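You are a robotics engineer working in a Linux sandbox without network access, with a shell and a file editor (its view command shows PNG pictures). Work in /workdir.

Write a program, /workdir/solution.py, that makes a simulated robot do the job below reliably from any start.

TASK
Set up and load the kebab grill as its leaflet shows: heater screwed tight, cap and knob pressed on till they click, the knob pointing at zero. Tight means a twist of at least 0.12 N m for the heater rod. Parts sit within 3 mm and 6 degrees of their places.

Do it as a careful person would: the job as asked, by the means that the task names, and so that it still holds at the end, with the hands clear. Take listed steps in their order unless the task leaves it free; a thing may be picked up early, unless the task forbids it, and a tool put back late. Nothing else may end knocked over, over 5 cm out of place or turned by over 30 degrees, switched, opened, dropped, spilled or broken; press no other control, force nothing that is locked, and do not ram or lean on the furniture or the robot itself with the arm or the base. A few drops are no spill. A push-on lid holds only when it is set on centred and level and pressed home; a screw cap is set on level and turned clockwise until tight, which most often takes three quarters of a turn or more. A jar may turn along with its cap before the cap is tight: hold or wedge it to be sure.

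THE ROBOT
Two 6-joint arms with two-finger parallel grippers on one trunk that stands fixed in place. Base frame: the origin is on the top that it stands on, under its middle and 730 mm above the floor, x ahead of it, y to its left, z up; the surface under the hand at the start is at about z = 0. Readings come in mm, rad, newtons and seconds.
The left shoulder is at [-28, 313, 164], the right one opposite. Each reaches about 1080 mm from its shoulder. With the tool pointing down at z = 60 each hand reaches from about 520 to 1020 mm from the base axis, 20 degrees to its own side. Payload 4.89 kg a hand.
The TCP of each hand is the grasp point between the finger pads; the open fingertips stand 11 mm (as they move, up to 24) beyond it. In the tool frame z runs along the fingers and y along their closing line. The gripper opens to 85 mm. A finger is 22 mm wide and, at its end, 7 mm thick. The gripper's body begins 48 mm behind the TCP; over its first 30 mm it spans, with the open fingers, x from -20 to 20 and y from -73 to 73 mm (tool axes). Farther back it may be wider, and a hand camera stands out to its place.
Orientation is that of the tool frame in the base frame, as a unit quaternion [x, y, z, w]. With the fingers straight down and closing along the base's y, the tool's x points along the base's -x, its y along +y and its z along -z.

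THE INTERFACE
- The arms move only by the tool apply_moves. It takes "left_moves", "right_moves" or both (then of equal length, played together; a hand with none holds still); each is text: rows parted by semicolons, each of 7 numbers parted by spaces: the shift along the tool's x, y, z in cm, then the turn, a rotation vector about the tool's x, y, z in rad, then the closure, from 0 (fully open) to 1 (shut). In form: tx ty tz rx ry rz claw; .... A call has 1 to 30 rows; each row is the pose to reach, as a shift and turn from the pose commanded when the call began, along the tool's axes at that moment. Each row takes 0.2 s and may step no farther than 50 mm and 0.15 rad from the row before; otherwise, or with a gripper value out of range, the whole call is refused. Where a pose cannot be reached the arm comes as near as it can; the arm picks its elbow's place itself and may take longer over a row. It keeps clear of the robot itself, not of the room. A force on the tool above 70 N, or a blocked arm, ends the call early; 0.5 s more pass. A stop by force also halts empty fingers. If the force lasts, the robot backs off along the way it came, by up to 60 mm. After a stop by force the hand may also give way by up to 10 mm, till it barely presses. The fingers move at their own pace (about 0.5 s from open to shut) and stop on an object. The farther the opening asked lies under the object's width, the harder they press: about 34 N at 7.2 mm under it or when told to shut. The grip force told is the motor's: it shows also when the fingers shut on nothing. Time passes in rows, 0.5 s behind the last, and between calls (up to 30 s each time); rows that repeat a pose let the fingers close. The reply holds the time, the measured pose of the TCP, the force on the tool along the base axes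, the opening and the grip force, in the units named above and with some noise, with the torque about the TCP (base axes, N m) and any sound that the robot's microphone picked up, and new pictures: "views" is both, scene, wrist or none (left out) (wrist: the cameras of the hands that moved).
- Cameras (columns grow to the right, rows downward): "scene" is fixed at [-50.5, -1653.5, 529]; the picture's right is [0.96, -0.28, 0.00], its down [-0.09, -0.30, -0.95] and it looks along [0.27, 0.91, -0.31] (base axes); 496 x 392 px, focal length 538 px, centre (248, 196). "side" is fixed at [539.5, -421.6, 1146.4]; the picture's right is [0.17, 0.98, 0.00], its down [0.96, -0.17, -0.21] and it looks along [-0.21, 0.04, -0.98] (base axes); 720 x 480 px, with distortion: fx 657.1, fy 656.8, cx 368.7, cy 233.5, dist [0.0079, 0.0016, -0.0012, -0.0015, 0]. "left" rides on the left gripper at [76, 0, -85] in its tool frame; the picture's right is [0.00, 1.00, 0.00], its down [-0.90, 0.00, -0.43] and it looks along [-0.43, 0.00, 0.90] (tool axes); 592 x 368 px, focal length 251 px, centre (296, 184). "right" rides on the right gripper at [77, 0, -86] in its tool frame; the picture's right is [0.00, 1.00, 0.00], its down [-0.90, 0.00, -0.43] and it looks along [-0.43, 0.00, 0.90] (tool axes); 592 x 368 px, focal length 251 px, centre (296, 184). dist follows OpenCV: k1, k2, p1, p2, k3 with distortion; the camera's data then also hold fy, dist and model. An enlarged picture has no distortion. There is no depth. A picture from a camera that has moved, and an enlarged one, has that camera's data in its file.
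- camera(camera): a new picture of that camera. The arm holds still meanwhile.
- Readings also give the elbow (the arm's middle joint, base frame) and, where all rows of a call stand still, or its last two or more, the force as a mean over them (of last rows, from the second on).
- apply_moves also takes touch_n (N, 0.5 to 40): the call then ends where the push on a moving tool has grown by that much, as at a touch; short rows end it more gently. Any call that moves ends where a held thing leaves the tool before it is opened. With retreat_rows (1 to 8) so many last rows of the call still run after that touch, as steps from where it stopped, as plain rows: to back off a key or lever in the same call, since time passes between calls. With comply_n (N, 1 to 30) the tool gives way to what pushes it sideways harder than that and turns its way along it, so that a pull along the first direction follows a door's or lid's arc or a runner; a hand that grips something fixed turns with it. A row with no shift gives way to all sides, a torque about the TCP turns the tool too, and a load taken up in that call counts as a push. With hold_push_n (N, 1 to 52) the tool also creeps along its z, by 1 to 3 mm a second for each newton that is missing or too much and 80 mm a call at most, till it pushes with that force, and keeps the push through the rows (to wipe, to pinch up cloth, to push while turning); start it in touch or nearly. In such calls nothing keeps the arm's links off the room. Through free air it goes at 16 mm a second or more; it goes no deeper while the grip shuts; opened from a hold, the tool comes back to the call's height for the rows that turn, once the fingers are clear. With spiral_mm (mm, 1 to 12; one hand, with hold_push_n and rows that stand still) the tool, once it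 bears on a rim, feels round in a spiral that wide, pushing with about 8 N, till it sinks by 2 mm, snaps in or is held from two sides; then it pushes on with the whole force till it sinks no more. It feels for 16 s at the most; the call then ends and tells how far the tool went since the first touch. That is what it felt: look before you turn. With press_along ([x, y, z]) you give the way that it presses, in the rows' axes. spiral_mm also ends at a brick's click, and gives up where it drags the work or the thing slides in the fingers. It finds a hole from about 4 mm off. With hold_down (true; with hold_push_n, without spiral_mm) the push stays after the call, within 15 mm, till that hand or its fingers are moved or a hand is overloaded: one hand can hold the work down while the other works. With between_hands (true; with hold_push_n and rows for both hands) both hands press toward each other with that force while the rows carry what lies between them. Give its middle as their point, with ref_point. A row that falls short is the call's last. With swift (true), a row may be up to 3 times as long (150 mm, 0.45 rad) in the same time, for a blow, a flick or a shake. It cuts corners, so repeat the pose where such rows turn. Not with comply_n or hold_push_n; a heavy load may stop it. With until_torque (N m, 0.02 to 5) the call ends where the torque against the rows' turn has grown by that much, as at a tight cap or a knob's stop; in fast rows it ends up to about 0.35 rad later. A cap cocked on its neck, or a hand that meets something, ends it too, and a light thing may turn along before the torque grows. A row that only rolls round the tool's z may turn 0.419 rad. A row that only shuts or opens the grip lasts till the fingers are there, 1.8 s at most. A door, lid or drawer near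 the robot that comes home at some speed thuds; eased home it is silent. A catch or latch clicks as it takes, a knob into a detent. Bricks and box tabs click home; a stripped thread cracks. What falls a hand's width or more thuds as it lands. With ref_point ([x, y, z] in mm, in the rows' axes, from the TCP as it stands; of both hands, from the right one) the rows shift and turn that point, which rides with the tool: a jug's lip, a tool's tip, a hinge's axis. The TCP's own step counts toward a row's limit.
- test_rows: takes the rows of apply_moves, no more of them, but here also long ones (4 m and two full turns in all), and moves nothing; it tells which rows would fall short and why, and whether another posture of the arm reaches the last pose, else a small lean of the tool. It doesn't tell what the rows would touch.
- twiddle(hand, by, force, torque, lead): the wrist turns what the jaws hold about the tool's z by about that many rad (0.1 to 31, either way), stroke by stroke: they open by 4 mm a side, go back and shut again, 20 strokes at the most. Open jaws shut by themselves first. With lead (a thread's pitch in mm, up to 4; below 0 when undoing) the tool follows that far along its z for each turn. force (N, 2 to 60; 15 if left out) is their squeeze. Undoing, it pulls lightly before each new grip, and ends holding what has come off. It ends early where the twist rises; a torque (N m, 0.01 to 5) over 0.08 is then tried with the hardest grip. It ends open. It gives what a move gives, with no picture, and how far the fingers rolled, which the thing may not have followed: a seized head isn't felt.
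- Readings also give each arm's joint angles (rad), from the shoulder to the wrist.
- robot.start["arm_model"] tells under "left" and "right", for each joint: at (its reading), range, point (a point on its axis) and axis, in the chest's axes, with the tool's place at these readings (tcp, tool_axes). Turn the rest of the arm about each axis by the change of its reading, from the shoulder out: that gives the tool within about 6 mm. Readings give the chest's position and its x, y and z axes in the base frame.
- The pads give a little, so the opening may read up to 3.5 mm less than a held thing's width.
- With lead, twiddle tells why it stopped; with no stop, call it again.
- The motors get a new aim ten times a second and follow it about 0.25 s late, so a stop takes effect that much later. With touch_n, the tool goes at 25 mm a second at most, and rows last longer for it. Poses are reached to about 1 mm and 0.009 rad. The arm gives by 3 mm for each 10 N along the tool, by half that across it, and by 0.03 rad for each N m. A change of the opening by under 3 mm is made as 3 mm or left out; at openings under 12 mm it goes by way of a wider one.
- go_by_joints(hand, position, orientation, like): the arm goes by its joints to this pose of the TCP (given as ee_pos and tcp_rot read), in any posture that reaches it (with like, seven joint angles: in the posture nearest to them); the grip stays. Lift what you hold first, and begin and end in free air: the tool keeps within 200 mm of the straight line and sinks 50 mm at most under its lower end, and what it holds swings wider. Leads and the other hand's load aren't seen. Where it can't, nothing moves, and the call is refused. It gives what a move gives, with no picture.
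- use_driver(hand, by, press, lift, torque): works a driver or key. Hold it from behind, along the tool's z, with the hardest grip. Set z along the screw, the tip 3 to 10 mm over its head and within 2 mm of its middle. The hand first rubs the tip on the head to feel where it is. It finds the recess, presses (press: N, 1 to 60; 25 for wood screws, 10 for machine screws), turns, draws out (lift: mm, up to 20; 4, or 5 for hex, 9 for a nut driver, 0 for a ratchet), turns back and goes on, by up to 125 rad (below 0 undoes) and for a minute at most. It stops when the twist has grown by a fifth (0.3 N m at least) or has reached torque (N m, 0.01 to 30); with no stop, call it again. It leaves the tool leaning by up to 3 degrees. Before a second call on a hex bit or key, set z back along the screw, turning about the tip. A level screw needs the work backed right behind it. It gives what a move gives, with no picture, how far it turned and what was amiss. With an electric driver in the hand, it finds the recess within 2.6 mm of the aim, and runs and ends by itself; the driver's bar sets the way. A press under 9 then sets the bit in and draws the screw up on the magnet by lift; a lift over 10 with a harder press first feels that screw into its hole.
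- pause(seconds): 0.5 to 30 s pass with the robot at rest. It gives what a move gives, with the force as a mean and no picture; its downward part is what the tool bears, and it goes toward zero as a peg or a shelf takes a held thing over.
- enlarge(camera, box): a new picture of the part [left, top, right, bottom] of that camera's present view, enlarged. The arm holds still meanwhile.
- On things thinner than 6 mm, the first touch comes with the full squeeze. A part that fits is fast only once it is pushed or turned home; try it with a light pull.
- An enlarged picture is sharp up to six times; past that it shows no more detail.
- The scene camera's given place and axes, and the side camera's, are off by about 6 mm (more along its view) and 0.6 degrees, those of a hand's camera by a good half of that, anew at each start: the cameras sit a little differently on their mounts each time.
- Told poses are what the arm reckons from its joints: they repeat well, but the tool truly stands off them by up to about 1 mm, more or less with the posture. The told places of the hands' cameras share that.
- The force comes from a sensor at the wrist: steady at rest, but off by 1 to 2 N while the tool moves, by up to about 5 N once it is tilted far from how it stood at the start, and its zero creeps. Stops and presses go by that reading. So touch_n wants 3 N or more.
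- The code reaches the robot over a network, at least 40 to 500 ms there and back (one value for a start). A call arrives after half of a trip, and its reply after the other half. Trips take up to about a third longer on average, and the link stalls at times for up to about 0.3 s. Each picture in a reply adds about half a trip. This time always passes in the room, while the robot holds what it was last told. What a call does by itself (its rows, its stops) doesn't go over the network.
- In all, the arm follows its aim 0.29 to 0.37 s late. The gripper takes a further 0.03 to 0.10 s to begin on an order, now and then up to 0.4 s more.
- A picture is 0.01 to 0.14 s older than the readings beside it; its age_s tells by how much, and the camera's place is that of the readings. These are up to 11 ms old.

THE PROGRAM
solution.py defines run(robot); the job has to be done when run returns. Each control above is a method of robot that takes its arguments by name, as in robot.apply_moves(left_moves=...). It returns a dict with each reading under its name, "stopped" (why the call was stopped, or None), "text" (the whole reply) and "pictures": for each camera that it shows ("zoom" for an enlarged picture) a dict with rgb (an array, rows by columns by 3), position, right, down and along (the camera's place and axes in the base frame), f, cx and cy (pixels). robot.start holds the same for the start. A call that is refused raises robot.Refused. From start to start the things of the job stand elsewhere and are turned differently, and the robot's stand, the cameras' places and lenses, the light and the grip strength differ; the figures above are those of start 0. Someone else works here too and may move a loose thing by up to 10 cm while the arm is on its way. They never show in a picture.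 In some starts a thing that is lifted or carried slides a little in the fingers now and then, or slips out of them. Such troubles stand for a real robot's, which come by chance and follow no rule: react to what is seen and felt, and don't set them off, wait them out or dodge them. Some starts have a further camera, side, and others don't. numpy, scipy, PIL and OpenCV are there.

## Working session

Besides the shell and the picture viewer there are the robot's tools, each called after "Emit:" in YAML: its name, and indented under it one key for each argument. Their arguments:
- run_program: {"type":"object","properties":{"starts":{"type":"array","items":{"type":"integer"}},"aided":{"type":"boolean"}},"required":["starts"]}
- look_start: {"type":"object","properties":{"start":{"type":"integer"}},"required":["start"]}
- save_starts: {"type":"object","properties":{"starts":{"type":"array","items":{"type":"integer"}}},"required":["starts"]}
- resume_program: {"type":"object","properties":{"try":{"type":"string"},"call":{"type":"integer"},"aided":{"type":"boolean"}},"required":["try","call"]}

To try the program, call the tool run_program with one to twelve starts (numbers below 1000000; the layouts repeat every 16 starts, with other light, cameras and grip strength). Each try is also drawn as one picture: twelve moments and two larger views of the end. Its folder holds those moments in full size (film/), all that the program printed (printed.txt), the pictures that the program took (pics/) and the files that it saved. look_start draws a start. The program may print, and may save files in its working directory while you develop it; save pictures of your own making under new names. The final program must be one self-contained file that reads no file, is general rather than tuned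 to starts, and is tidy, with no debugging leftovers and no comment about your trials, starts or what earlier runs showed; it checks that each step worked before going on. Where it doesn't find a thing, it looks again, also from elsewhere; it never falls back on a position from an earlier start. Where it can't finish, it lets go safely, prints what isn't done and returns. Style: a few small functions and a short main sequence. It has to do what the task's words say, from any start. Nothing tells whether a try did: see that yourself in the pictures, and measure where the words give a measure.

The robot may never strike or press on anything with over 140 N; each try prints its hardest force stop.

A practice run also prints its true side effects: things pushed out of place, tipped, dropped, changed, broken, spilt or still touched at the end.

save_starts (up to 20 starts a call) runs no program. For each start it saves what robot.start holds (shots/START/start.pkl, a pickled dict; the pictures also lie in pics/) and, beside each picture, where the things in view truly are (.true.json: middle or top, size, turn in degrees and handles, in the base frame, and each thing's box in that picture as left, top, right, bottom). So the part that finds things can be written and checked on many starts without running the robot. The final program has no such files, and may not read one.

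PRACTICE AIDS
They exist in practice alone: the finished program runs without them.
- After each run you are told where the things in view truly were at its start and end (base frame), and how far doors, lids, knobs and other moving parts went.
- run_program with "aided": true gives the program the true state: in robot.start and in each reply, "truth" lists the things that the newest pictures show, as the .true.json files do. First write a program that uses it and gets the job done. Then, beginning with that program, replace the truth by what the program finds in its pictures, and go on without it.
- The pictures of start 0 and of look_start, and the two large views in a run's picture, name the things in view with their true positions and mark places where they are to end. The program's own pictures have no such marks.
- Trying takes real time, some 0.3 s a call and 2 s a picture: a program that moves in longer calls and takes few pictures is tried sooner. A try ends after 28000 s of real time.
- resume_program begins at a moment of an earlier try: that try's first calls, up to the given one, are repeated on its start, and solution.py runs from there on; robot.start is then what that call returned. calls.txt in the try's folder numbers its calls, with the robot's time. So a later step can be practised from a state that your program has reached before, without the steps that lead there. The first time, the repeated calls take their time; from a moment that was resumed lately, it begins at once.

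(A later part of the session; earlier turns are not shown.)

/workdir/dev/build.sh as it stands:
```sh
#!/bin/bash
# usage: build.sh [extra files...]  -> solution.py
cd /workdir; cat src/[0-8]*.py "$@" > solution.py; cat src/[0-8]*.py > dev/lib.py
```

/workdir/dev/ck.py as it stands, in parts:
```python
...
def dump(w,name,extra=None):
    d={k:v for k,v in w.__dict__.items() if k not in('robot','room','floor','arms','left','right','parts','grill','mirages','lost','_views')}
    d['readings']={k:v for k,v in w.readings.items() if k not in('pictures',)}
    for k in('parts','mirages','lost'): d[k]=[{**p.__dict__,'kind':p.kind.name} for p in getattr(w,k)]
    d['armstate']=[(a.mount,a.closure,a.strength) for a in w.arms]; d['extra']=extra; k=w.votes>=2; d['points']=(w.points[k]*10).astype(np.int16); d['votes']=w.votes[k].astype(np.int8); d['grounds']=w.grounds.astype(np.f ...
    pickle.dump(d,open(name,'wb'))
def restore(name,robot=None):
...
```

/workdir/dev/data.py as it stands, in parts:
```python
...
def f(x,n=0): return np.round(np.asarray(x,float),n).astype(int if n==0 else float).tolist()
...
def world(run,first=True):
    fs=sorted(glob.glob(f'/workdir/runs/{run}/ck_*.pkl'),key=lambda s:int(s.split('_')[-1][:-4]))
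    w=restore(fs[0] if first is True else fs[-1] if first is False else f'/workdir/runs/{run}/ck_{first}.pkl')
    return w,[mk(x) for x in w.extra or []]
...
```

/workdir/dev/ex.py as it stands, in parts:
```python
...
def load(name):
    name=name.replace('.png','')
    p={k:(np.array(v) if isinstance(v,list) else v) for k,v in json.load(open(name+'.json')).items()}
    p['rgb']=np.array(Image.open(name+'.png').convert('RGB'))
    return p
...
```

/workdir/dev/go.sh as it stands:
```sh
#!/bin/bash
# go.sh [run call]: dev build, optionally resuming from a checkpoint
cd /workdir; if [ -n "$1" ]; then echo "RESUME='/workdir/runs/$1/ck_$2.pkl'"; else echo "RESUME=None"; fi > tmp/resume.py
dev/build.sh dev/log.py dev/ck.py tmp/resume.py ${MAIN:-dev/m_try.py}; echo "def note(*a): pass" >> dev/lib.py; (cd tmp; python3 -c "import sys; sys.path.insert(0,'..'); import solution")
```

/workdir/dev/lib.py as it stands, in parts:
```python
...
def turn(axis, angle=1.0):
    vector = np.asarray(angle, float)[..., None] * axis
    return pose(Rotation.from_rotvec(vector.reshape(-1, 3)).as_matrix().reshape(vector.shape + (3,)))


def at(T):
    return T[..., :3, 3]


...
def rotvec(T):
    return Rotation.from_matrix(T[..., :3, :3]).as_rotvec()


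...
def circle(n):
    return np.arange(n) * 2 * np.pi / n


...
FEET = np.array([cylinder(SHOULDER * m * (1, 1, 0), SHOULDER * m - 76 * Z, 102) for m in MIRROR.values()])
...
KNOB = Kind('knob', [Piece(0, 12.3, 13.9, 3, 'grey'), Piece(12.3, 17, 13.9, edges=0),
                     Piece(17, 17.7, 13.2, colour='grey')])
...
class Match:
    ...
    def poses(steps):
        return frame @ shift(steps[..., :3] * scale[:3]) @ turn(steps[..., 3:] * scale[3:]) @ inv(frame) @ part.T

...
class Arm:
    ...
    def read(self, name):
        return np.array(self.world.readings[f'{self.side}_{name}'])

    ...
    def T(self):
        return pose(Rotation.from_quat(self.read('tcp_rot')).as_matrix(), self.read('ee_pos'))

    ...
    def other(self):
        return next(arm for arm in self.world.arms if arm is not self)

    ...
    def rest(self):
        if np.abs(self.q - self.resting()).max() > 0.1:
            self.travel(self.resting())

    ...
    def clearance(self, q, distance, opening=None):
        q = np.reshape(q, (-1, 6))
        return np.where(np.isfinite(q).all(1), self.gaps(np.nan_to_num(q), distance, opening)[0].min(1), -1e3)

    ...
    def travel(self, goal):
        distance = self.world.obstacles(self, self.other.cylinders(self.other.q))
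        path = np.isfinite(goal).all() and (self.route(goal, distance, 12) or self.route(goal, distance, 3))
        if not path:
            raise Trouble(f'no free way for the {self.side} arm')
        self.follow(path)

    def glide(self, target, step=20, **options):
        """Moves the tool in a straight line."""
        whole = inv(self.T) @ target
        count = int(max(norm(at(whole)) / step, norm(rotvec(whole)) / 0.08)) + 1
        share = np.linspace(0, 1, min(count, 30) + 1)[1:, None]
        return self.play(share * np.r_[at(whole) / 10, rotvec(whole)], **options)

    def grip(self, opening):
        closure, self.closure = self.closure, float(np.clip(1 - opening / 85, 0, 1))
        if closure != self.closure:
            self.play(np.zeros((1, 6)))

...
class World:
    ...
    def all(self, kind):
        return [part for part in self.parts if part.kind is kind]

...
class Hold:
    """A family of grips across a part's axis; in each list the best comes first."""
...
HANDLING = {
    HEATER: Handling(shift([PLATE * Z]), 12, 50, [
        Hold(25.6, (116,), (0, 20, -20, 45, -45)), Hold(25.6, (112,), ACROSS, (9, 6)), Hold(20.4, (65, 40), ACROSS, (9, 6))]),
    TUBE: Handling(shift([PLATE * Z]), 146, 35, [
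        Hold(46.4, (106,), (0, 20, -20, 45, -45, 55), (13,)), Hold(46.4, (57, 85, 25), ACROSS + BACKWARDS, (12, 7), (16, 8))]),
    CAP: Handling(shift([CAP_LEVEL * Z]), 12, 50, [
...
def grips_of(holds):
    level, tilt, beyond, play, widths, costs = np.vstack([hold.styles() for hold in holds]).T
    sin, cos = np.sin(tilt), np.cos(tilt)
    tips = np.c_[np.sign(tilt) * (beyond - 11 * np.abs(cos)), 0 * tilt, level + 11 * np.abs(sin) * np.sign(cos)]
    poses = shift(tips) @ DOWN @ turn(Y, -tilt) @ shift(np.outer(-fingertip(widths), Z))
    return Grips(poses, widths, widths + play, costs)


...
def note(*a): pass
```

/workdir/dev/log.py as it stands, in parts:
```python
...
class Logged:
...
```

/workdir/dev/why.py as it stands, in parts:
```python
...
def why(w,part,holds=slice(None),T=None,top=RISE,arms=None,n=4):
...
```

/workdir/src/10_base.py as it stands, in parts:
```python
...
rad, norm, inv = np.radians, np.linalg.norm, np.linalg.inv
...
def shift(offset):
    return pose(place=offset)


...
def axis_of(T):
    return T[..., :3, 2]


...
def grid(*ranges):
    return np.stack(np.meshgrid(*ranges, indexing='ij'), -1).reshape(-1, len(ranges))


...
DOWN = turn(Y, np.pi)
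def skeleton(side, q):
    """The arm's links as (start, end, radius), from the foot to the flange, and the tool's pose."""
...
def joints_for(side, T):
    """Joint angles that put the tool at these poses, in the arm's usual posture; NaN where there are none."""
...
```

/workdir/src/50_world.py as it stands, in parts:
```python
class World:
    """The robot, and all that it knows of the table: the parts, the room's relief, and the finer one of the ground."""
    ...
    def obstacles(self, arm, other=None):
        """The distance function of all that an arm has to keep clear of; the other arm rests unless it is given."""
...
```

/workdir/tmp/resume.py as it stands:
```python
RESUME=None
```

View /workdir/runs/037_start26/film.png

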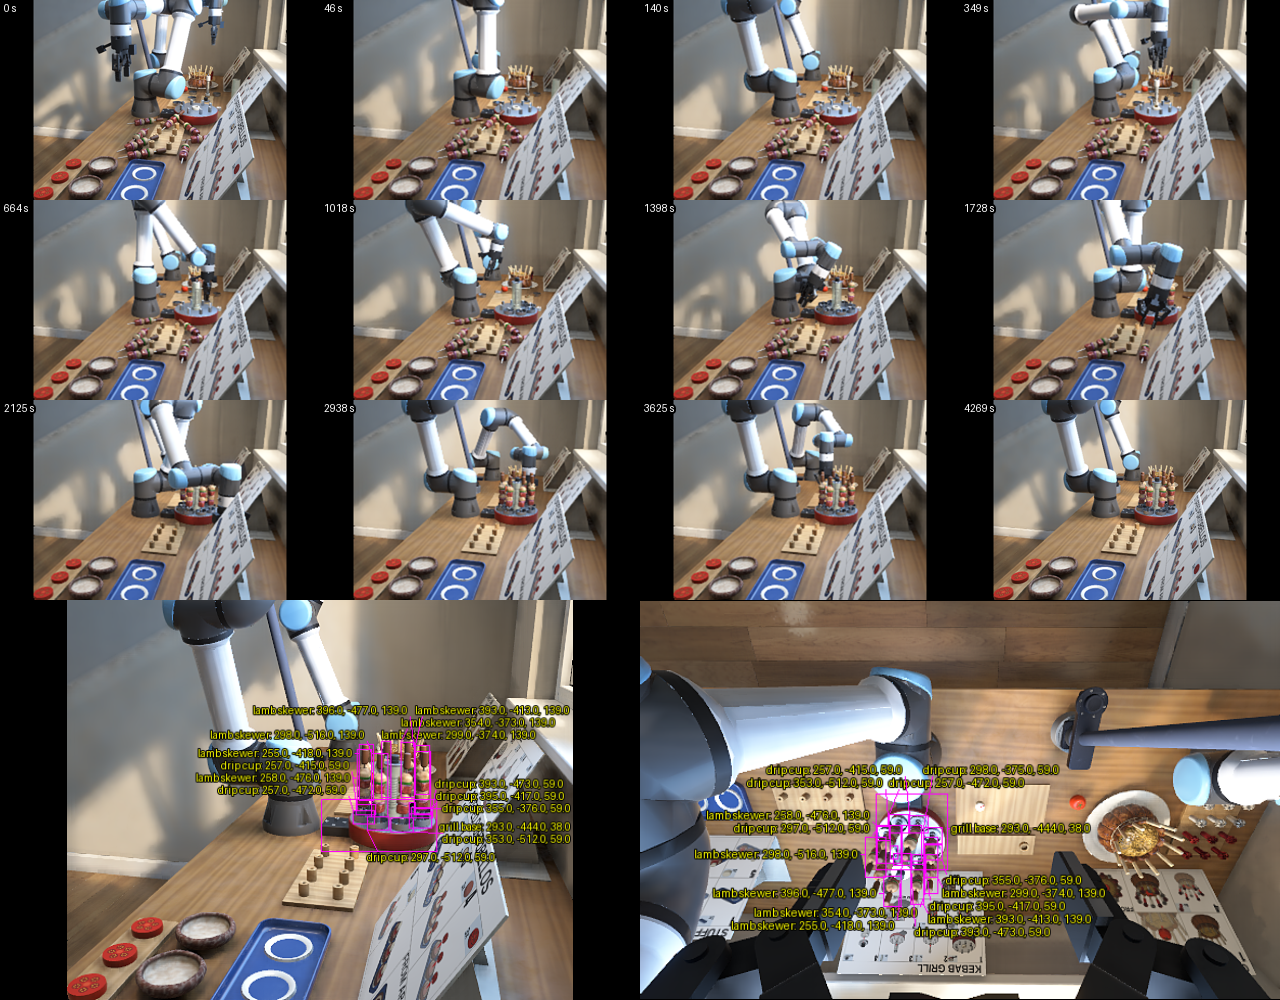

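```bash
cd /workdir; cat dev/log.py dev/ck.py dev/m_try.py; grep -l "test_rows" runs/*/calls.txt runs/*/log.txt runs/*/printed.txt 2>/dev/null | head; grep -h -o "fell short[^.]*\.\|falls short[^.]*\.\|could not be reached[^.]*\." runs/*/log.txt | sed 's/[0-9.-]\+/N/g' | sort | uniq -c | sort -rn | head
```

```text
import time as _time, re as _re
_LOG=open('log.txt','w')
def note(*a):
    print(*[np.round(x,2).tolist() if isinstance(x,(np.ndarray,float)) else x for x in a],file=_LOG,flush=True)
class Logged:
    def __init__(self,robot): self.r,self.start,self.Refused,self.n=robot,robot.start,robot.Refused,0
    def __getattr__(self,name):
        def call(**k):
            self.n+=1
            side=next((s for s in('left','right') if s+'_moves' in k),k.get('hand',k.get('camera')))
            opts={a:b for a,b in k.items() if not a.endswith('_moves') and a not in('hand','camera','views')}
            try: r=getattr(self.r,name)(**k)
            except self.Refused as e:
                self.n-=1; note('REFUSED',name,e); raise
            line=f'#{self.n} {name} {side or ""} {opts or ""}'
            if side and side+'_ee_pos' in r:
                rows=k.get(side+'_moves','').split(';')
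                line+=f" rows={len(rows)} last=[{' '.join('%.2f'%float(v) for v in rows[-1].split())}] t={r['clock']} p={r[side+'_ee_pos']} q={[round(v,2) for i,v in enumerate(r[side+'_joint angles']) if i!=2]} F={r[side+'_ft_force']} M={r[side+'_torque']} o={r[side+'_opening']} g={r[side+'_gripper_force']}"
            known=('left joints','right joints','clock','left_','right_','chest','pictures','picture')
            rest=[l for l in r.get('text','').split('\n') if l.strip() and not l.startswith(known)] if name not in('camera','enlarge') else []
            note(line,'|',' / '.join(rest)[:500])
            return r
        return call
import pickle
KINDS={k.name:k for k in [GRILL,*STOCK]}
def dump(w,name,extra=None):
    d={k:v for k,v in w.__dict__.items() if k not in('robot','room','floor','arms','left','right','parts','grill','mirages','lost','_views')}
    d['readings']={k:v for k,v in w.readings.items() if k not in('pictures',)}
    for k in('parts','mirages','lost'): d[k]=[{**p.__dict__,'kind':p.kind.name} for p in getattr(w,k)]
    d['armstate']=[(a.mount,a.closure,a.strength) for a in w.arms]; d['extra']=extra; k=w.votes>=2; d['points']=(w.points[k]*10).astype(np.int16); d['votes']=w.votes[k].astype(np.int8); d['grounds']=w.grounds.astype(np.float16); d.pop('ground',None)
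    pickle.dump(d,open(name,'wb'))
def restore(name,robot=None):
    d=pickle.load(open(name,'rb')); w=World.__new__(World); w.__dict__.update(d); w.robot=robot
    w.points=w.points/(10. if w.points.dtype==np.int16 else 1.); w.votes=w.votes.astype(float); w.grounds=np.float32(d['grounds'] if 'grounds' in d else [d['ground'],d['ground']*np.nan,d['ground']*np.nan])
    w.left,w.right=w.arms=[Arm(w,'left'),Arm(w,'right')]
    for a,(m,c,*s) in zip(w.arms,d['armstate']): a.mount,a.closure,a.strength=m,c,(s or [50])[0]
    w.searches=d.get('searches',0); w.clicked=d.get('clicked',False)
    for k in('parts','mirages','lost'): setattr(w,k,[Part(**{**p,'kind':KINDS[p['kind']]}) if isinstance(p,dict) else Part(KINDS[p[0]],*p[1:]) for p in d.get(k,[])])
    w.grill=w.parts[0]
    if 'sill' not in d: w.fence_in()
    if robot: w.readings.update(robot.start)
    w.map_room(); return w

import time,os,traceback
_run,_note,_survey,_T0=run,note,survey,time.time()
def note(*a):
    if a and isinstance(a[-1],World):
        w=a[-1]; dump(w,f'ck_{w.robot.n}.pkl',getattr(w,'_views',None)); w._views=None; a=a[:-1]+(w.robot.n,round(time.time()-_T0))
    _note(*a)
def survey(w):
    if RESUME:
        w.__dict__.update(restore(RESUME,w.robot).__dict__)
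        for a in w.arms: a.world=w
    else:
        views=_survey(w)
        for v in views: v.cache={}
        w._views=[v.__dict__ for v in views]
def run(robot):
    r=Logged(robot)
    if RESUME: r.start={**r.start,'pictures':{}}
    try: _run(r)
    except Exception: note(traceback.format_exc()); print(traceback.format_exc()[-300:])
    print(r.n,sum(l.startswith('!!') for l in open('log.txt')))
PATIENCE=7
runs/003_start12/calls.txt
runs/026_start2/calls.txt
```

```bash
cd /workdir; grep -h "^#" runs/037_start26/log.txt | sed -n '100,104p'; grep -h "^#" runs/0[12]*/log.txt | grep -i -v "photo\|enlarge\|camera" | grep -i "short\|itself\|near" | cut -c1-420 | head -12
```

```text
#100 pause  {'seconds': 0.5} | 
#101 enlarge right {'box': [133, 18, 519, 258]} | 
#102 apply_moves right  rows=4 last=[0.03 6.02 -0.03 -0.00 0.00 -0.00 0.00] t=247.4 p=[460.0, -805.7, 162.0] q=[-1.11, 0.24, 1.76, 1.87, 1.36, 0.98] F=[-0.7, 0.4, 0.0] M=[-0.07, -0.07, -0.07] o=85.2 g=0.0 | 
#103 pause  {'seconds': 0.5} | 
#104 enlarge right {'box': [72, 21, 457, 260]} | 
#17 apply_moves left  rows=5 last=[-0.04 7.10 -0.06 -0.00 0.01 -0.00 0.00] t=26.9 p=[308.5, -247.9, 457.5] q=[0.98, 0.41, 0.85, 1.48, 1.43, 2.56] F=[-0.1, 0.6, -0.2] M=[-0.07, 0.0, -0.01] o=85.2 g=0.1 | left hand out of reach, approached as far as the arm can: row 4 (row 4: the arm would meet the other arm; short by 16.0 mm and 0.0 rad) / left joints allow a turn about the tool's z of: [0.0, 0.0]
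#17 apply_moves left  rows=5 last=[-0.04 7.05 -0.04 0.00 -0.00 -0.00 0.00] t=29.3 p=[287.8, -216.0, 457.8] q=[0.98, 0.3, 1.0, 1.52, 1.43, 2.56] F=[0.2, -0.1, 0.2] M=[0.04, 0.03, 0.0] o=85.1 g=0.1 | left hand out of reach, approached as far as the arm can: row 5 (row 5: the arm would meet the other arm; short by 3.0 mm and 0.0 rad) / left joints allow a turn about the tool's z of: [0.0, -0.349]
#127 apply_moves left  rows=5 last=[0.05 6.01 0.04 0.00 0.00 -0.00 0.00] t=276.6 p=[244.4, 304.2, 167.2] q=[-0.36, -0.81, 2.48, 1.46, 1.41, 0.67] F=[-0.1, 0.7, 0.4] M=[-0.1, -0.03, 0.05] o=85.0 g=0.1 | left hand out of reach, approached as far as the arm can: row 5 (row 5: the arm would meet the robot's body; short by 7.0 mm and 0.0 rad)
#527 apply_moves left {'touch_n': 4} rows=11 last=[-1.57 -0.01 1.29 -0.00 0.01 0.00 0.65] t=1348.2 p=[187.3, -523.9, 41.1] q=[1.13, 1.13, 0.98, 2.7, 0.9, 2.4] F=[1.1, -3.6, -0.9] M=[0.25, 0.07, -0.32] o=30.0 g=0.0 | left hand out of reach, approached as far as the arm can: row 7 (row 7: the arm would meet the robot's body; short by 4.0 mm and 0.0 rad)
#707 apply_moves left {'touch_n': 4} rows=11 last=[-1.53 -0.04 1.40 0.00 0.00 -0.00 0.65] t=1763.9 p=[187.5, -523.9, 41.6] q=[1.13, 1.13, 0.99, 2.72, 0.88, 2.4] F=[1.1, -3.3, -0.6] M=[0.26, 0.05, -0.34] o=30.0 g=0.2 | left hand out of reach, approached as far as the arm can: row 8 (row 8: the arm would meet the robot's body; short by 4.0 mm and 0.0 rad)
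#772 apply_moves left {'touch_n': 4} rows=11 last=[-1.62 -0.03 1.26 -0.00 -0.00 0.00 0.73] t=1933.3 p=[187.3, -524.3, 40.6] q=[1.13, 1.14, 0.99, 2.75, 0.88, 2.41] F=[0.5, -3.5, -1.1] M=[0.21, 0.03, -0.29] o=22.8 g=0.0 | left hand out of reach, approached as far as the arm can: row 8 (row 8: the arm would meet the robot's body; short by 4.0 mm and 0.0 rad)
#718 apply_moves right  rows=4 last=[0.03 6.00 0.00 -0.00 -0.01 -0.00 0.00] t=1596.5 p=[31.2, -621.3, 164.0] q=[-2.59, -0.82, 2.48, 1.46, 1.48, -1.06] F=[-0.1, 0.4, -0.5] M=[-0.07, 0.02, -0.02] o=85.1 g=0.0 | right hand out of reach, approached as far as the arm can: row 2 (row 2: the arm would meet the robot's body; short by 14.0 mm and 0.0 rad)
#273 apply_moves left {'touch_n': 6} rows=12 last=[1.34 0.13 5.49 0.00 0.00 0.00 0.22] t=738.2 p=[110.6, -304.0, 88.3] q=[1.25, 0.61, 1.49, 2.2, 1.38, -1.1] F=[-0.7, -0.5, 0.8] M=[0.11, -0.11, 0.01] o=66.4 g=0.0 | left hand out of reach, approached as far as the arm can: row 5 (row 5: the arm would meet the robot's body; short by 6.0 mm and 0.0 rad)
#274 apply_moves left {'touch_n': 4} rows=30 last=[1.36 0.05 5.67 0.00 0.00 0.00 0.22] t=739.4 p=[110.6, -304.1, 88.3] q=[1.25, 0.61, 1.49, 2.2, 1.38, -1.1] F=[-0.8, -0.3, 0.8] M=[0.06, -0.13, 0.01] o=66.4 g=0.1 | left hand out of reach, approached as far as the arm can: row 2 (row 2: the arm would meet the robot's body; short by 4.0 mm and 0.0 rad)
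```

```bash
cd /workdir; dev/go.sh; grep -A3 -h "test_rows" runs/026_start2/log.txt | cut -c1-600 | head -8; cat > dev/_a.py <<'E'
from why import *
import lib
for run in ['037_start23','037_start26','036_start24']:
    w,_=world(run,False); print(run,at(w.grill.T),np.degrees(rotvec(w.grill.T))[2])
    knob=w.all(KNOB)[0]; seat=w.grill.T@HANDLING[KNOB].seats[0]
    lib.FEET[:,6]=75
    H=[Hold(28,(4,),(0,10,-10,20,-20,30,-30,40,-40,50,-50,60,-60,70,-70,80,-80),(10.5,),(8,))]
    lib.SPINS=turn(Z,circle(48))
    why(w,knob,H,T=seat,n=8)
    H=[Hold(0,(KNOB.length+6,),(0,10,-10,20,-20,30,-30,40,-40,50,-50,60,-60),(20,),(0,))]
    print(' press'); why(w,knob,H,T=seat,n=4)
E
cd dev; python3 _a.py
```

```text
037_start23 [ 379.22 -498.79    0.  ] 0.21442738689150045
left down 816 ik 230 yaw 230 [-3.0, 3.0]
    -12.3 [0.32, -0.56, -0.77] [4, 40, 10, 8, 28] {'room': (-7.5, 17), 'other': (-5.8, 32), 'mast': (-12.3, 11)}
    -13.0 [0.25, -0.43, -0.87] [4, 30, 10, 8, 28] {'room': (-13.0, 17), 'mast': (-9.5, 11)}
    -14.8 [0.17, -0.3, -0.94] [4, 20, 10, 8, 28] {'room': (-14.8, 16), 'mast': (-10.2, 11)}
    -16.3 [0.21, -0.27, -0.94] [4, 20, 10, 8, 28] {'room': (-9.9, 16), 'mast': (-16.3, 11)}
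    -16.3 [0.21, -0.27, -0.94] [4, -20, 10, 8, 28] {'room': (-9.9, 16), 'mast': (-16.3, 11)}
    -18.0 [0.31, -0.4, -0.87] [4, -30, 10, 8, 28] {'room': (-2.1, 17), 'other': (-7.4, 32), 'mast': (-18.0, 11)}
    -18.0 [0.31, -0.4, -0.87] [4, 30, 10, 8, 28] {'room': (-2.1, 17), 'other': (-7.4, 32), 'mast': (-18.0, 11)}
    -18.0 [0.33, -0.8, -0.5] [4, 60, 10, 8, 28] {'floor': (-10.2, 89), 'room': (-18.0, 17), 'mast': (-11.0, 11)}
right down 816 ik 364 yaw 364 [-3.0, 3.0]
    -0.4 [0.08, 0.64, -0.77] [4, -40, 10, 8, 28] {'self': (-0.4, 89)}
    -0.4 [0.1, 0.76, -0.64] [4, -50, 10, 8, 28] {'self': (-0.4, 68)}
    -2.9 [-0.0, 0.87, -0.5] [4, -60, 10, 8, 28] {'cup5': (-2.9, 53)}
    -3.0 [-0.0, 0.77, -0.64] [4, -50, 10, 8, 28] {'cup5': (-3.0, 53), 'skewer16': (0.1, 57)}
    -3.2 [0.11, 0.86, -0.5] [4, -60, 10, 8, 28] {'self': (-3.2, 68)}
    -4.5 [-0.0, 0.94, -0.34] [4, -70, 10, 8, 28] {'floor': (-1.8, 57), 'grill0': (-4.2, 53), 'cup5': (-4.5, 57)}
    -5.0 [-0.0, 0.64, -0.77] [4, -40, 10, 8, 28] {'cup5': (-0.4, 53), 'skewer16': (-5.0, 57)}
    -5.1 [0.12, 0.93, -0.34] [4, -70, 10, 8, 28] {'self': (-5.1, 68)}
 press
left down 624 ik 164 yaw 164 [-3.0, 3.0]
    -10.3 [0.32, -0.56, -0.77] [24, 40, 20, 0, 0] {'room': (-8.9, 17), 'other': (-2.3, 32), 'mast': (-10.3, 11)}
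    -13.0 [0.25, -0.43, -0.87] [24, 30, 20, 0, 0] {'room': (-13.0, 17), 'mast': (-8.4, 11)}
    -15.6 [0.21, -0.27, -0.94] [24, 20, 20, 0, 0] {'room': (-12.0, 16), 'mast': (-15.6, 11)}
    -15.6 [0.21, -0.27, -0.94] [24, -20, 20, 0, 0] {'room': (-12.0, 16), 'mast': (-15.6, 11)}
right down 624 ik 372 yaw 372 [-3.0, 3.0]
    1.2 [-0.0, 0.87, -0.5] [24, -60, 20, 0, 0] {'self': (1.2, 68)}
    0.1 [-0.0, 0.77, -0.64] [24, -50, 20, 0, 0] {'skewer16': (0.1, 56)}
    -3.4 [-0.12, 0.12, -0.98] [24, 10, 20, 0, 0] {'skewer15': (1.3, 82), 'skewer16': (-3.4, 89)}
    -4.4 [-0.12, 0.86, -0.5] [24, -60, 20, 0, 0] {'skewer16': (-4.4, 56)}
037_start26 [ 328.21 -444.51    0.  ] -1.124643375213364
left down 816 ik 399 yaw 399 [-3.0, 3.0]
    -6.0 [-0.07, -0.16, -0.98] [4, 10, 10, 8, 28] {'other': (-5.8, 82), 'skewer15': (-6.0, 56)}
    -6.0 [-0.07, -0.16, -0.98] [4, -10, 10, 8, 28] {'other': (-5.8, 56), 'skewer15': (-6.0, 82)}
    -8.2 [-0.01, -0.64, -0.77] [4, 40, 10, 8, 28] {'self': (-7.9, 83), 'other': (-8.2, 83)}
    -8.2 [-0.01, -0.64, -0.77] [4, -40, 10, 8, 28] {'self': (-7.9, 57), 'other': (-8.2, 57)}
    -8.2 [-0.02, -0.87, -0.5] [4, 60, 10, 8, 28] {'self': (-8.2, 83)}
    -9.2 [-0.11, -0.76, -0.64] [4, 50, 10, 8, 28] {'self': (-1.5, 83), 'cup9': (-7.8, 55), 'skewer16': (-9.2, 57)}
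    -9.2 [-0.11, -0.76, -0.64] [4, -50, 10, 8, 28] {'self': (-1.5, 57), 'cup9': (-7.8, 79), 'skewer16': (-9.2, 83)}
    -9.3 [-0.14, -0.1, -0.98] [4, 10, 10, 8, 28] {'skewer15': (-5.6, 56), 'skewer16': (-9.3, 33), 'skewer20': (-7.1, 89)}
right down 816 ik 292 yaw 208 [-1.15, 3.0]
    -9.5 [-0.13, -0.86, -0.5] [4, 60, 10, 8, 28] {'self': (-4.6, 82), 'cup9': (-9.5, 55), 'skewer16': (-6.0, 57)}
    -9.5 [-0.13, -0.86, -0.5] [4, -60, 10, 8, 28] {'self': (-8.4, 89), 'cup9': (-9.5, 79)}
    -13.4 [-0.02, -0.98, -0.17] [4, -80, 10, 8, 28] {'self': (-13.4, 89)}
    -14.0 [-0.14, -0.93, -0.34] [4, -70, 10, 8, 28] {'self': (-11.8, 89), 'cup9': (-14.0, 83)}
    -14.9 [-0.15, -0.97, -0.17] [4, -80, 10, 8, 28] {'self': (-5.4, 89), 'floor': (-9.8, 87), 'grill0': (-13.9, 79), 'cup9': (-13.7, 83), 'skewer20': (-14.9, 23)}
    -15.9 [-0.24, -0.83, -0.5] [4, -60, 10, 8, 28] {'self': (-4.2, 89), 'grill0': (-7.7, 83), 'cup9': (-14.7, 79), 'skewer16': (-15.9, 83)}
    -15.9 [-0.24, -0.83, -0.5] [4, 60, 10, 8, 28] {'grill0': (-7.7, 57), 'cup9': (-14.7, 55), 'skewer16': (-15.9, 57)}
    -17.9 [-0.26, -0.9, -0.34] [4, -70, 10, 8, 28] {'self': (-4.6, 89), 'grill0': (-6.9, 78), 'cup9': (-16.9, 83), 'skewer16': (-17.9, 23), 'skewer20': (-14.2, 23)}
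 press
left down 624 ik 326 yaw 326 [-3.0, 3.0]
    -1.6 [-0.14, -0.31, -0.94] [24, -20, 20, 0, 0] {'other': (-0.3, 56), 'skewer15': (0.1, 82), 'skewer16': (-1.6, 33)}
    -1.6 [-0.14, -0.31, -0.94] [24, 20, 20, 0, 0] {'other': (-0.3, 82), 'skewer15': (0.1, 56), 'skewer16': (-1.6, 33)}
    -2.4 [-0.13, -0.12, -0.98] [24, -10, 20, 0, 0] {'skewer15': (1.3, 82), 'skewer16': (-2.4, 87)}
    -3.1 [-0.11, -0.14, -0.98] [24, 10, 20, 0, 0] {'skewer15': (-3.1, 56)}
right down 624 ik 242 yaw 171 [-1.15, 3.0]
    -5.4 [-0.13, -0.86, -0.5] [24, 60, 20, 0, 0] {'self': (-5.4, 82)}
    -9.8 [-0.13, -0.86, -0.5] [24, -60, 20, 0, 0] {'self': (-9.8, 89)}
    -14.5 [-0.24, -0.83, -0.5] [24, 60, 20, 0, 0] {'self': (0.7, 82), 'skewer16': (-14.5, 56)}
    -14.5 [-0.24, -0.83, -0.5] [24, -60, 20, 0, 0] {'self': (-6.4, 89), 'skewer16': (-14.5, 82)}
036_start24 [ 325.25 -443.78    0.  ] 0.13613070162177376
left down 816 ik 396 yaw 396 [-3.0, 3.0]
    -9.2 [-0.1, -0.76, -0.64] [4, -50, 10, 8, 28] {'self': (-6.6, 57), 'cup4': (-7.8, 79), 'skewer20': (-9.2, 83)}
    -9.2 [-0.1, -0.76, -0.64] [4, 50, 10, 8, 28] {'self': (-6.6, 83), 'cup4': (-7.8, 55), 'skewer20': (-9.2, 57)}
    -9.3 [-0.14, -0.11, -0.98] [4, 10, 10, 8, 28] {'skewer14': (-5.6, 56), 'skewer17': (-7.1, 89), 'skewer20': (-9.3, 33)}
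    -9.5 [-0.11, -0.86, -0.5] [4, -60, 10, 8, 28] {'self': (-3.9, 57), 'cup4': (-9.5, 79), 'skewer20': (-6.0, 83)}
    -9.5 [-0.11, -0.86, -0.5] [4, 60, 10, 8, 28] {'self': (-3.9, 83), 'cup4': (-9.5, 55), 'skewer20': (-6.0, 57)}
    -9.7 [-0.13, -0.32, -0.94] [4, -20, 10, 8, 28] {'other': (-1.0, 56), 'skewer20': (-9.7, 82)}
    -9.7 [-0.13, -0.32, -0.94] [4, 20, 10, 8, 28] {'other': (-1.0, 82), 'skewer20': (-9.7, 56)}
    -10.1 [-0.17, -0.02, -0.98] [4, 10, 10, 8, 28] {'mast': (1.5, 11), 'cap1': (-8.0, 89), 'tube12': (-6.6, 89), 'skewer14': (-5.4, 33), 'skewer20': (-10.1, 89)}
right down 816 ik 295 yaw 206 [-1.15, 3.0]
    -9.7 [-0.11, -0.86, -0.5] [4, -60, 10, 8, 28] {'self': (-9.7, 56)}
    -9.7 [-0.11, -0.86, -0.5] [4, 60, 10, 8, 28] {'self': (-9.7, 82)}
    -13.9 [-0.13, -0.98, -0.17] [4, -80, 10, 8, 28] {'self': (-7.2, 89), 'grill0': (-13.9, 79), 'cup4': (-13.7, 83), 'skewer17': (-13.5, 23)}
    -14.0 [-0.12, -0.93, -0.34] [4, -70, 10, 8, 28] {'self': (-13.4, 89), 'cup4': (-14.0, 83)}
    -15.1 [0.0, -0.98, -0.17] [4, -80, 10, 8, 28] {'self': (-15.1, 89)}
    -15.9 [-0.22, -0.84, -0.5] [4, -60, 10, 8, 28] {'self': (-5.5, 89), 'grill0': (-7.7, 83), 'cup4': (-14.7, 79), 'skewer20': (-15.9, 83)}
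    -15.9 [-0.22, -0.84, -0.5] [4, 60, 10, 8, 28] {'self': (-0.9, 82), 'grill0': (-7.7, 57), 'cup4': (-14.7, 55), 'skewer20': (-15.9, 57)}
    -17.6 [-0.24, -0.91, -0.34] [4, -70, 10, 8, 28] {'self': (-6.4, 89), 'grill0': (-6.9, 78), 'cup4': (-16.9, 83), 'skewer17': (-11.1, 23), 'skewer20': (-17.6, 23)}
 press
left down 624 ik 325 yaw 325 [-3.0, 3.0]
    -2.4 [-0.12, -0.12, -0.98] [24, -10, 20, 0, 0] {'skewer14': (1.3, 82), 'skewer20': (-2.4, 87)}
    -3.1 [-0.11, -0.14, -0.98] [24, -10, 20, 0, 0] {'other': (-2.1, 56), 'skewer14': (-3.1, 82)}
    -3.1 [-0.11, -0.14, -0.98] [24, 10, 20, 0, 0] {'other': (-2.1, 82), 'skewer14': (-3.1, 56)}
    -3.4 [-0.12, -0.12, -0.98] [24, 10, 20, 0, 0] {'skewer14': (1.3, 56), 'skewer20': (-3.4, 89)}
right down 624 ik 246 yaw 167 [-1.15, 3.0]
    -9.6 [-0.11, -0.86, -0.5] [24, 60, 20, 0, 0] {'self': (-9.6, 82)}
    -10.3 [-0.11, -0.86, -0.5] [24, -60, 20, 0, 0] {'self': (-10.3, 89)}
    -14.5 [-0.22, -0.84, -0.5] [24, 60, 20, 0, 0] {'self': (-3.7, 82), 'skewer20': (-14.5, 56)}
    -14.5 [-0.22, -0.84, -0.5] [24, -60, 20, 0, 0] {'self': (-7.5, 89), 'skewer20': (-14.5, 82)}
```

```bash
cd /workdir; cat > dev/m_test.py <<'E'

import time,os,traceback,pickle
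def run(robot):
    r=Logged(robot); w=World(r)
    w.__dict__.update(restore('/workdir/runs/037_start26/ck_88.pkl',r).__dict__)
    for a in w.arms: a.world=w
    out=[]
    try:
        for arm in w.arms: arm.glide(shift(100*Z)@arm.T,30)
        g=grips_of([Hold(28,(4,),(0,10,-10,20,-20,30,-30,40,-40,50,-50,60,-60,70,-70),(10.5,),(8,))])
        for arm,q0 in ((w.left,None),(w.right,None)):
            arm.other.rest()
            arm.travel(joints_for(arm.side,shift([300,-400,380])@turn(Z,-0.9 if arm is w.left else 0)@DOWN)); arm.grip(36)
            for shaft in ([186,-443,31.5],[237,-499,31.5]):
                if arm is w.left and shaft[0]>200: shaft=[215,-443,31.5]
                tools=(shift(shaft)@turn(Z,circle(24))@g.poses[:,None]).reshape(-1,4,4)
                for T in tools:
                    Ts=shift(np.outer(np.r_[200,np.arange(105,-1,-5)],Z))@T
                    q=joints_for(arm.side,Ts)
                    if not np.isfinite(q).all() or abs(T[2,1])>0.55 or np.abs(np.diff(q,axis=0)).max()>0.9: continue
                    way=skeleton(arm.side,np.linspace(arm.q,q[0],8)[1:-1])[1]
                    Ts=np.concatenate([way,Ts]); steps=inv(arm.T)@Ts
                    text=';'.join(' '.join(f'{v:.4f}' for v in (*row,arm.closure)) for row in np.c_[at(steps)/10,rotvec(steps)])
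                    try: rep=robot.test_rows(**{arm.side+'_moves':text})
                    except robot.Refused as e: rep={'text':'REFUSED '+str(e)}
                    out.append((arm.side,shaft,Ts,arm.other.q,rep['text']))
                pickle.dump(out,open('out.pkl','wb'))
    except Exception: note(traceback.format_exc()); print(traceback.format_exc()[-300:])
    pickle.dump(out,open('out.pkl','wb')); print(len(out))
E
MAIN=dev/m_test.py dev/go.sh
```

```text
(no output)
```

Emit:
run_program:
  starts: [26]

```text
start 26: the program ran to its end; ended at 13 s after 4 calls; force stops 0; side effects: none; picture: runs/038_start26/film.png
truly, at the start (base frame, mm): grill base middle [293.0, -445.0, 38.0], turned -90.0 degrees; drip cup middle [19.0, -282.0, 9.0], turned 70.0 degrees; lamb skewer middle [100.0, -572.0, 15.0], turned 123.0 degrees; drip cup middle [206.0, -278.0, 19.0], turned -162.0 degrees; lamb skewer middle [139.0, -822.0, 22.0], turned 131.0 degrees; drip cup middle [270.0, -32.0, 19.0], turned 38.0 degrees; lamb skewer middle [118.0, -730.0, 15.0], turned -13.0 degrees; drip cup middle [420.0, -3.0, 9.0], turned 93.0 degrees; lamb skewer middle [319.0, -632.0, 21.0], turned -137.0 degrees; drip cup middle [84.0, -99.0, 9.0], turned -10.0 degrees; lamb skewer middle [233.0, -596.0, 38.0], turned 141.0 degrees; drip cup middle [277.0, -163.0, 19.0], turned 36.0 degrees; lamb skewer middle [381.0, -713.0, 15.0], turned 109.0 degrees; drip cup middle [172.0, -10.0, 14.0], turned -178.0 degrees; lamb skewer middle [173.0, -886.0, 16.0], turned 120.0 degrees; drip cup middle [282.0, -294.0, 19.0], turned -98.0 degrees
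truly, at the end (base frame, mm): grill base middle [293.0, -445.0, 38.0], turned -90.0 degrees; drip cup middle [19.0, -282.0, 9.0], turned 70.0 degrees; lamb skewer middle [100.0, -572.0, 15.0], turned 123.0 degrees; drip cup middle [206.0, -278.0, 19.0], turned -162.0 degrees; lamb skewer middle [139.0, -822.0, 22.0], turned 131.0 degrees; drip cup middle [270.0, -32.0, 19.0], turned 38.0 degrees; lamb skewer middle [118.0, -730.0, 15.0], turned -13.0 degrees; drip cup middle [420.0, -3.0, 9.0], turned 93.0 degrees; lamb skewer middle [319.0, -632.0, 21.0], turned -137.0 degrees; drip cup middle [84.0, -99.0, 9.0], turned -10.0 degrees; lamb skewer middle [233.0, -596.0, 38.0], turned 141.0 degrees; drip cup middle [277.0, -163.0, 19.0], turned 36.0 degrees; lamb skewer middle [381.0, -713.0, 15.0], turned 109.0 degrees; drip cup middle [172.0, -10.0, 14.0], turned -178.0 degrees; lamb skewer middle [173.0, -886.0, 16.0], turned 120.0 degrees; drip cup middle [282.0, -294.0, 19.0], turned -98.0 degrees
0.9 if arm is w.left else 0)@DOWN)); arm.grip(36)
    ~~~~~~~~~~^^^^^^^^^^^^^^^^^^^^^^^^^^^^^^^^^^^^^^^^^^^^^^^^^^^^^^^^^^^^^^^^^^^^^^^^^^^^^^^^^^^^^^
  File "solution.py", line 806, in travel
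    raise Trouble(f'no free way for the {self.side} arm')
<run_path>.Trouble: no free way for the left arm

0
```

```bash
cd /workdir; python3 - <<'E'
s=open('dev/m_test.py').read()
s=s.replace("arm.travel(joints_for(arm.side,shift([300,-400,380])@turn(Z,-0.9 if arm is w.left else 0)@DOWN)); arm.grip(36)",
"""qs=joints_for(arm.side,(shift(grid([240,300,380],[-300,-400],[300,360]))[:,None]@turn(Z,circle(12))@DOWN).reshape(-1,4,4))
            c=arm.clearance(qs,w.obstacles(arm),85); arm.travel(qs[np.argmax(np.minimum(c,25)-3*np.abs(np.nan_to_num(qs[:,5])))]); arm.grip(36)""")
open('dev/m_test.py','w').write(s)
E
MAIN=dev/m_test.py dev/go.sh
```

```text
(no output)
```

Emit:
run_program:
  starts: [26]

```text
start 26: the program ran to its end; ended at 73 s after 560 calls; force stops 0; side effects: none; picture: runs/039_start26/film.png
truly, at the start (base frame, mm): grill base middle [293.0, -445.0, 38.0], turned -90.0 degrees; drip cup middle [19.0, -282.0, 9.0], turned 70.0 degrees; lamb skewer middle [100.0, -572.0, 15.0], turned 123.0 degrees; drip cup middle [206.0, -278.0, 19.0], turned -162.0 degrees; lamb skewer middle [139.0, -822.0, 22.0], turned 131.0 degrees; drip cup middle [270.0, -32.0, 19.0], turned 38.0 degrees; lamb skewer middle [118.0, -730.0, 15.0], turned -13.0 degrees; drip cup middle [420.0, -3.0, 9.0], turned 93.0 degrees; lamb skewer middle [319.0, -632.0, 21.0], turned -137.0 degrees; drip cup middle [84.0, -99.0, 9.0], turned -10.0 degrees; lamb skewer middle [233.0, -596.0, 38.0], turned 141.0 degrees; drip cup middle [277.0, -163.0, 19.0], turned 36.0 degrees; lamb skewer middle [381.0, -713.0, 15.0], turned 109.0 degrees; drip cup middle [172.0, -10.0, 14.0], turned -178.0 degrees; lamb skewer middle [173.0, -886.0, 16.0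], turned 120.0 degrees; drip cup middle [282.0, -294.0, 19.0], turned -98.0 degrees
truly, at the end (base frame, mm): grill base middle [293.0, -445.0, 38.0], turned -90.0 degrees; drip cup middle [19.0, -282.0, 9.0], turned 70.0 degrees; lamb skewer middle [100.0, -572.0, 15.0], turned 123.0 degrees; drip cup middle [206.0, -278.0, 19.0], turned -162.0 degrees; lamb skewer middle [139.0, -822.0, 22.0], turned 131.0 degrees; drip cup middle [270.0, -32.0, 19.0], turned 38.0 degrees; lamb skewer middle [118.0, -730.0, 15.0], turned -13.0 degrees; drip cup middle [420.0, -3.0, 9.0], turned 93.0 degrees; lamb skewer middle [319.0, -632.0, 21.0], turned -137.0 degrees; drip cup middle [84.0, -99.0, 9.0], turned -10.0 degrees; lamb skewer middle [233.0, -596.0, 38.0], turned 141.0 degrees; drip cup middle [277.0, -163.0, 19.0], turned 36.0 degrees; lamb skewer middle [381.0, -713.0, 15.0], turned 109.0 degrees; drip cup middle [172.0, -10.0, 14.0], turned -178.0 degrees; lamb skewer middle [173.0, -886.0, 16.0], turned 120.0 degrees; drip cup middle [282.0, -294.0, 19.0], turned -98.0 degrees
550
```

```bash
cd /workdir; cat > dev/_a.py <<'E'
from why import *
import collections
out=pickle.load(open('/workdir/runs/039_start26/out.pkl','rb'))
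print(collections.Counter((o[0],tuple(o[1])) for o in out))
for o in out[::45]: print(o[0],o[1],f(axis_of(o[2][-1]),2),o[4][:520].replace('\n',' / '),'\n')
E
cd dev; python3 _a.py
```

```text
Counter({('right', (237, -499, 31.5)): 163, ('left', (186, -443, 31.5)): 130, ('left', (215, -443, 31.5)): 129, ('right', (186, -443, 31.5)): 128})
left [186, -443, 31.5] [-0.12, -0.12, -0.98] left hand would fall short: row 23, 24, 25, 26, 27, 28, 29 (row 23: the arm would meet the robot's body; short by 4.0 mm and 0.0 rad; no clear posture reaches the last pose from here) 

left [186, -443, 31.5] [-0.25, -0.43, -0.87] left hand would fall short: row 25, 26, 27, 28, 29 (row 25: the arm would meet the robot's body; short by 8.0 mm and 0.0 rad; no clear posture reaches the last pose from here) 

left [186, -443, 31.5] [0.74, -0.2, -0.64] left hand would fall short: row 8, 9, 10, 11, 12, 13, 14, 15, 16, 17, 18, 19, 20, 21, 22, 23, 24, 25, 26, 27, 28, 29 (row 8: the arm would meet the other arm; short by 79.0 mm and 0.0 rad; no clear posture reaches the last pose from here) 

left [215, -443, 31.5] [0.09, -0.15, -0.98] every row is in reach 

left [215, -443, 31.5] [0.48, -0.13, -0.87] left hand would fall short: row 8, 9, 10, 11, 12, 13, 14, 15, 16, 17, 18, 19, 20, 21, 22, 23, 24, 25, 26, 27, 28, 29 (row 8: the arm would meet the robot's body; short by 10.0 mm and 0.0 rad; no clear posture reaches the last pose from here; it does with the tool turned by [-0.209, 0.436, -0.192] rad about the base axes) 

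left [215, -443, 31.5] [-0.43, -0.75, -0.5] every row is in reach 

right [186, -443, 31.5] [-0.17, 0.04, -0.98] right hand would fall short: row 5, 6, 7, 8, 9, 10, 11, 12, 13, 14, 15, 16, 17, 18, 19, 20, 21, 22, 23, 24, 25, 26, 27, 28, 29 (row 5: the arm would meet the robot's body; short by 5.0 mm and 0.017 rad; no clear posture reaches the last pose from here; it does with the tool turned by [-0.262, 0.454, 0.07] rad about the base axes) 

right [186, -443, 31.5] [-0.56, -0.32, -0.77] every row is in reach 

right [186, -443, 31.5] [0.22, 0.84, -0.5] right hand would fall short: row 5, 6, 7, 8, 9, 10, 11, 12, 13, 14, 15, 16, 17, 18, 19, 20, 21, 22, 23, 24, 25, 26, 27, 28, 29 (row 5: the arm would meet the robot's body; short by 10.0 mm and 0.157 rad; no clear posture reaches the last pose from here) 

right [237, -499, 31.5] [0.09, 0.15, -0.98] right hand would fall short: row 8, 9, 10, 11, 12, 13, 14, 15, 16, 17, 18, 19, 20, 21, 22, 23, 24, 25, 26, 27, 28, 29 (row 8: the arm would meet the robot's body; short by 53.0 mm and 0.0 rad; no clear posture reaches the last pose from here; it does with the tool turned by [0.122, 0.227, 0.052] rad about the base axes) 

right [237, -499, 31.5] [-0.5, 0.0, -0.87] every row is in reach 

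right [237, -499, 31.5] [-0.77, 0.0, -0.64] every row is in reach 

right [237, -499, 31.5] [-0.24, -0.91, -0.34] every row is in reach 
```

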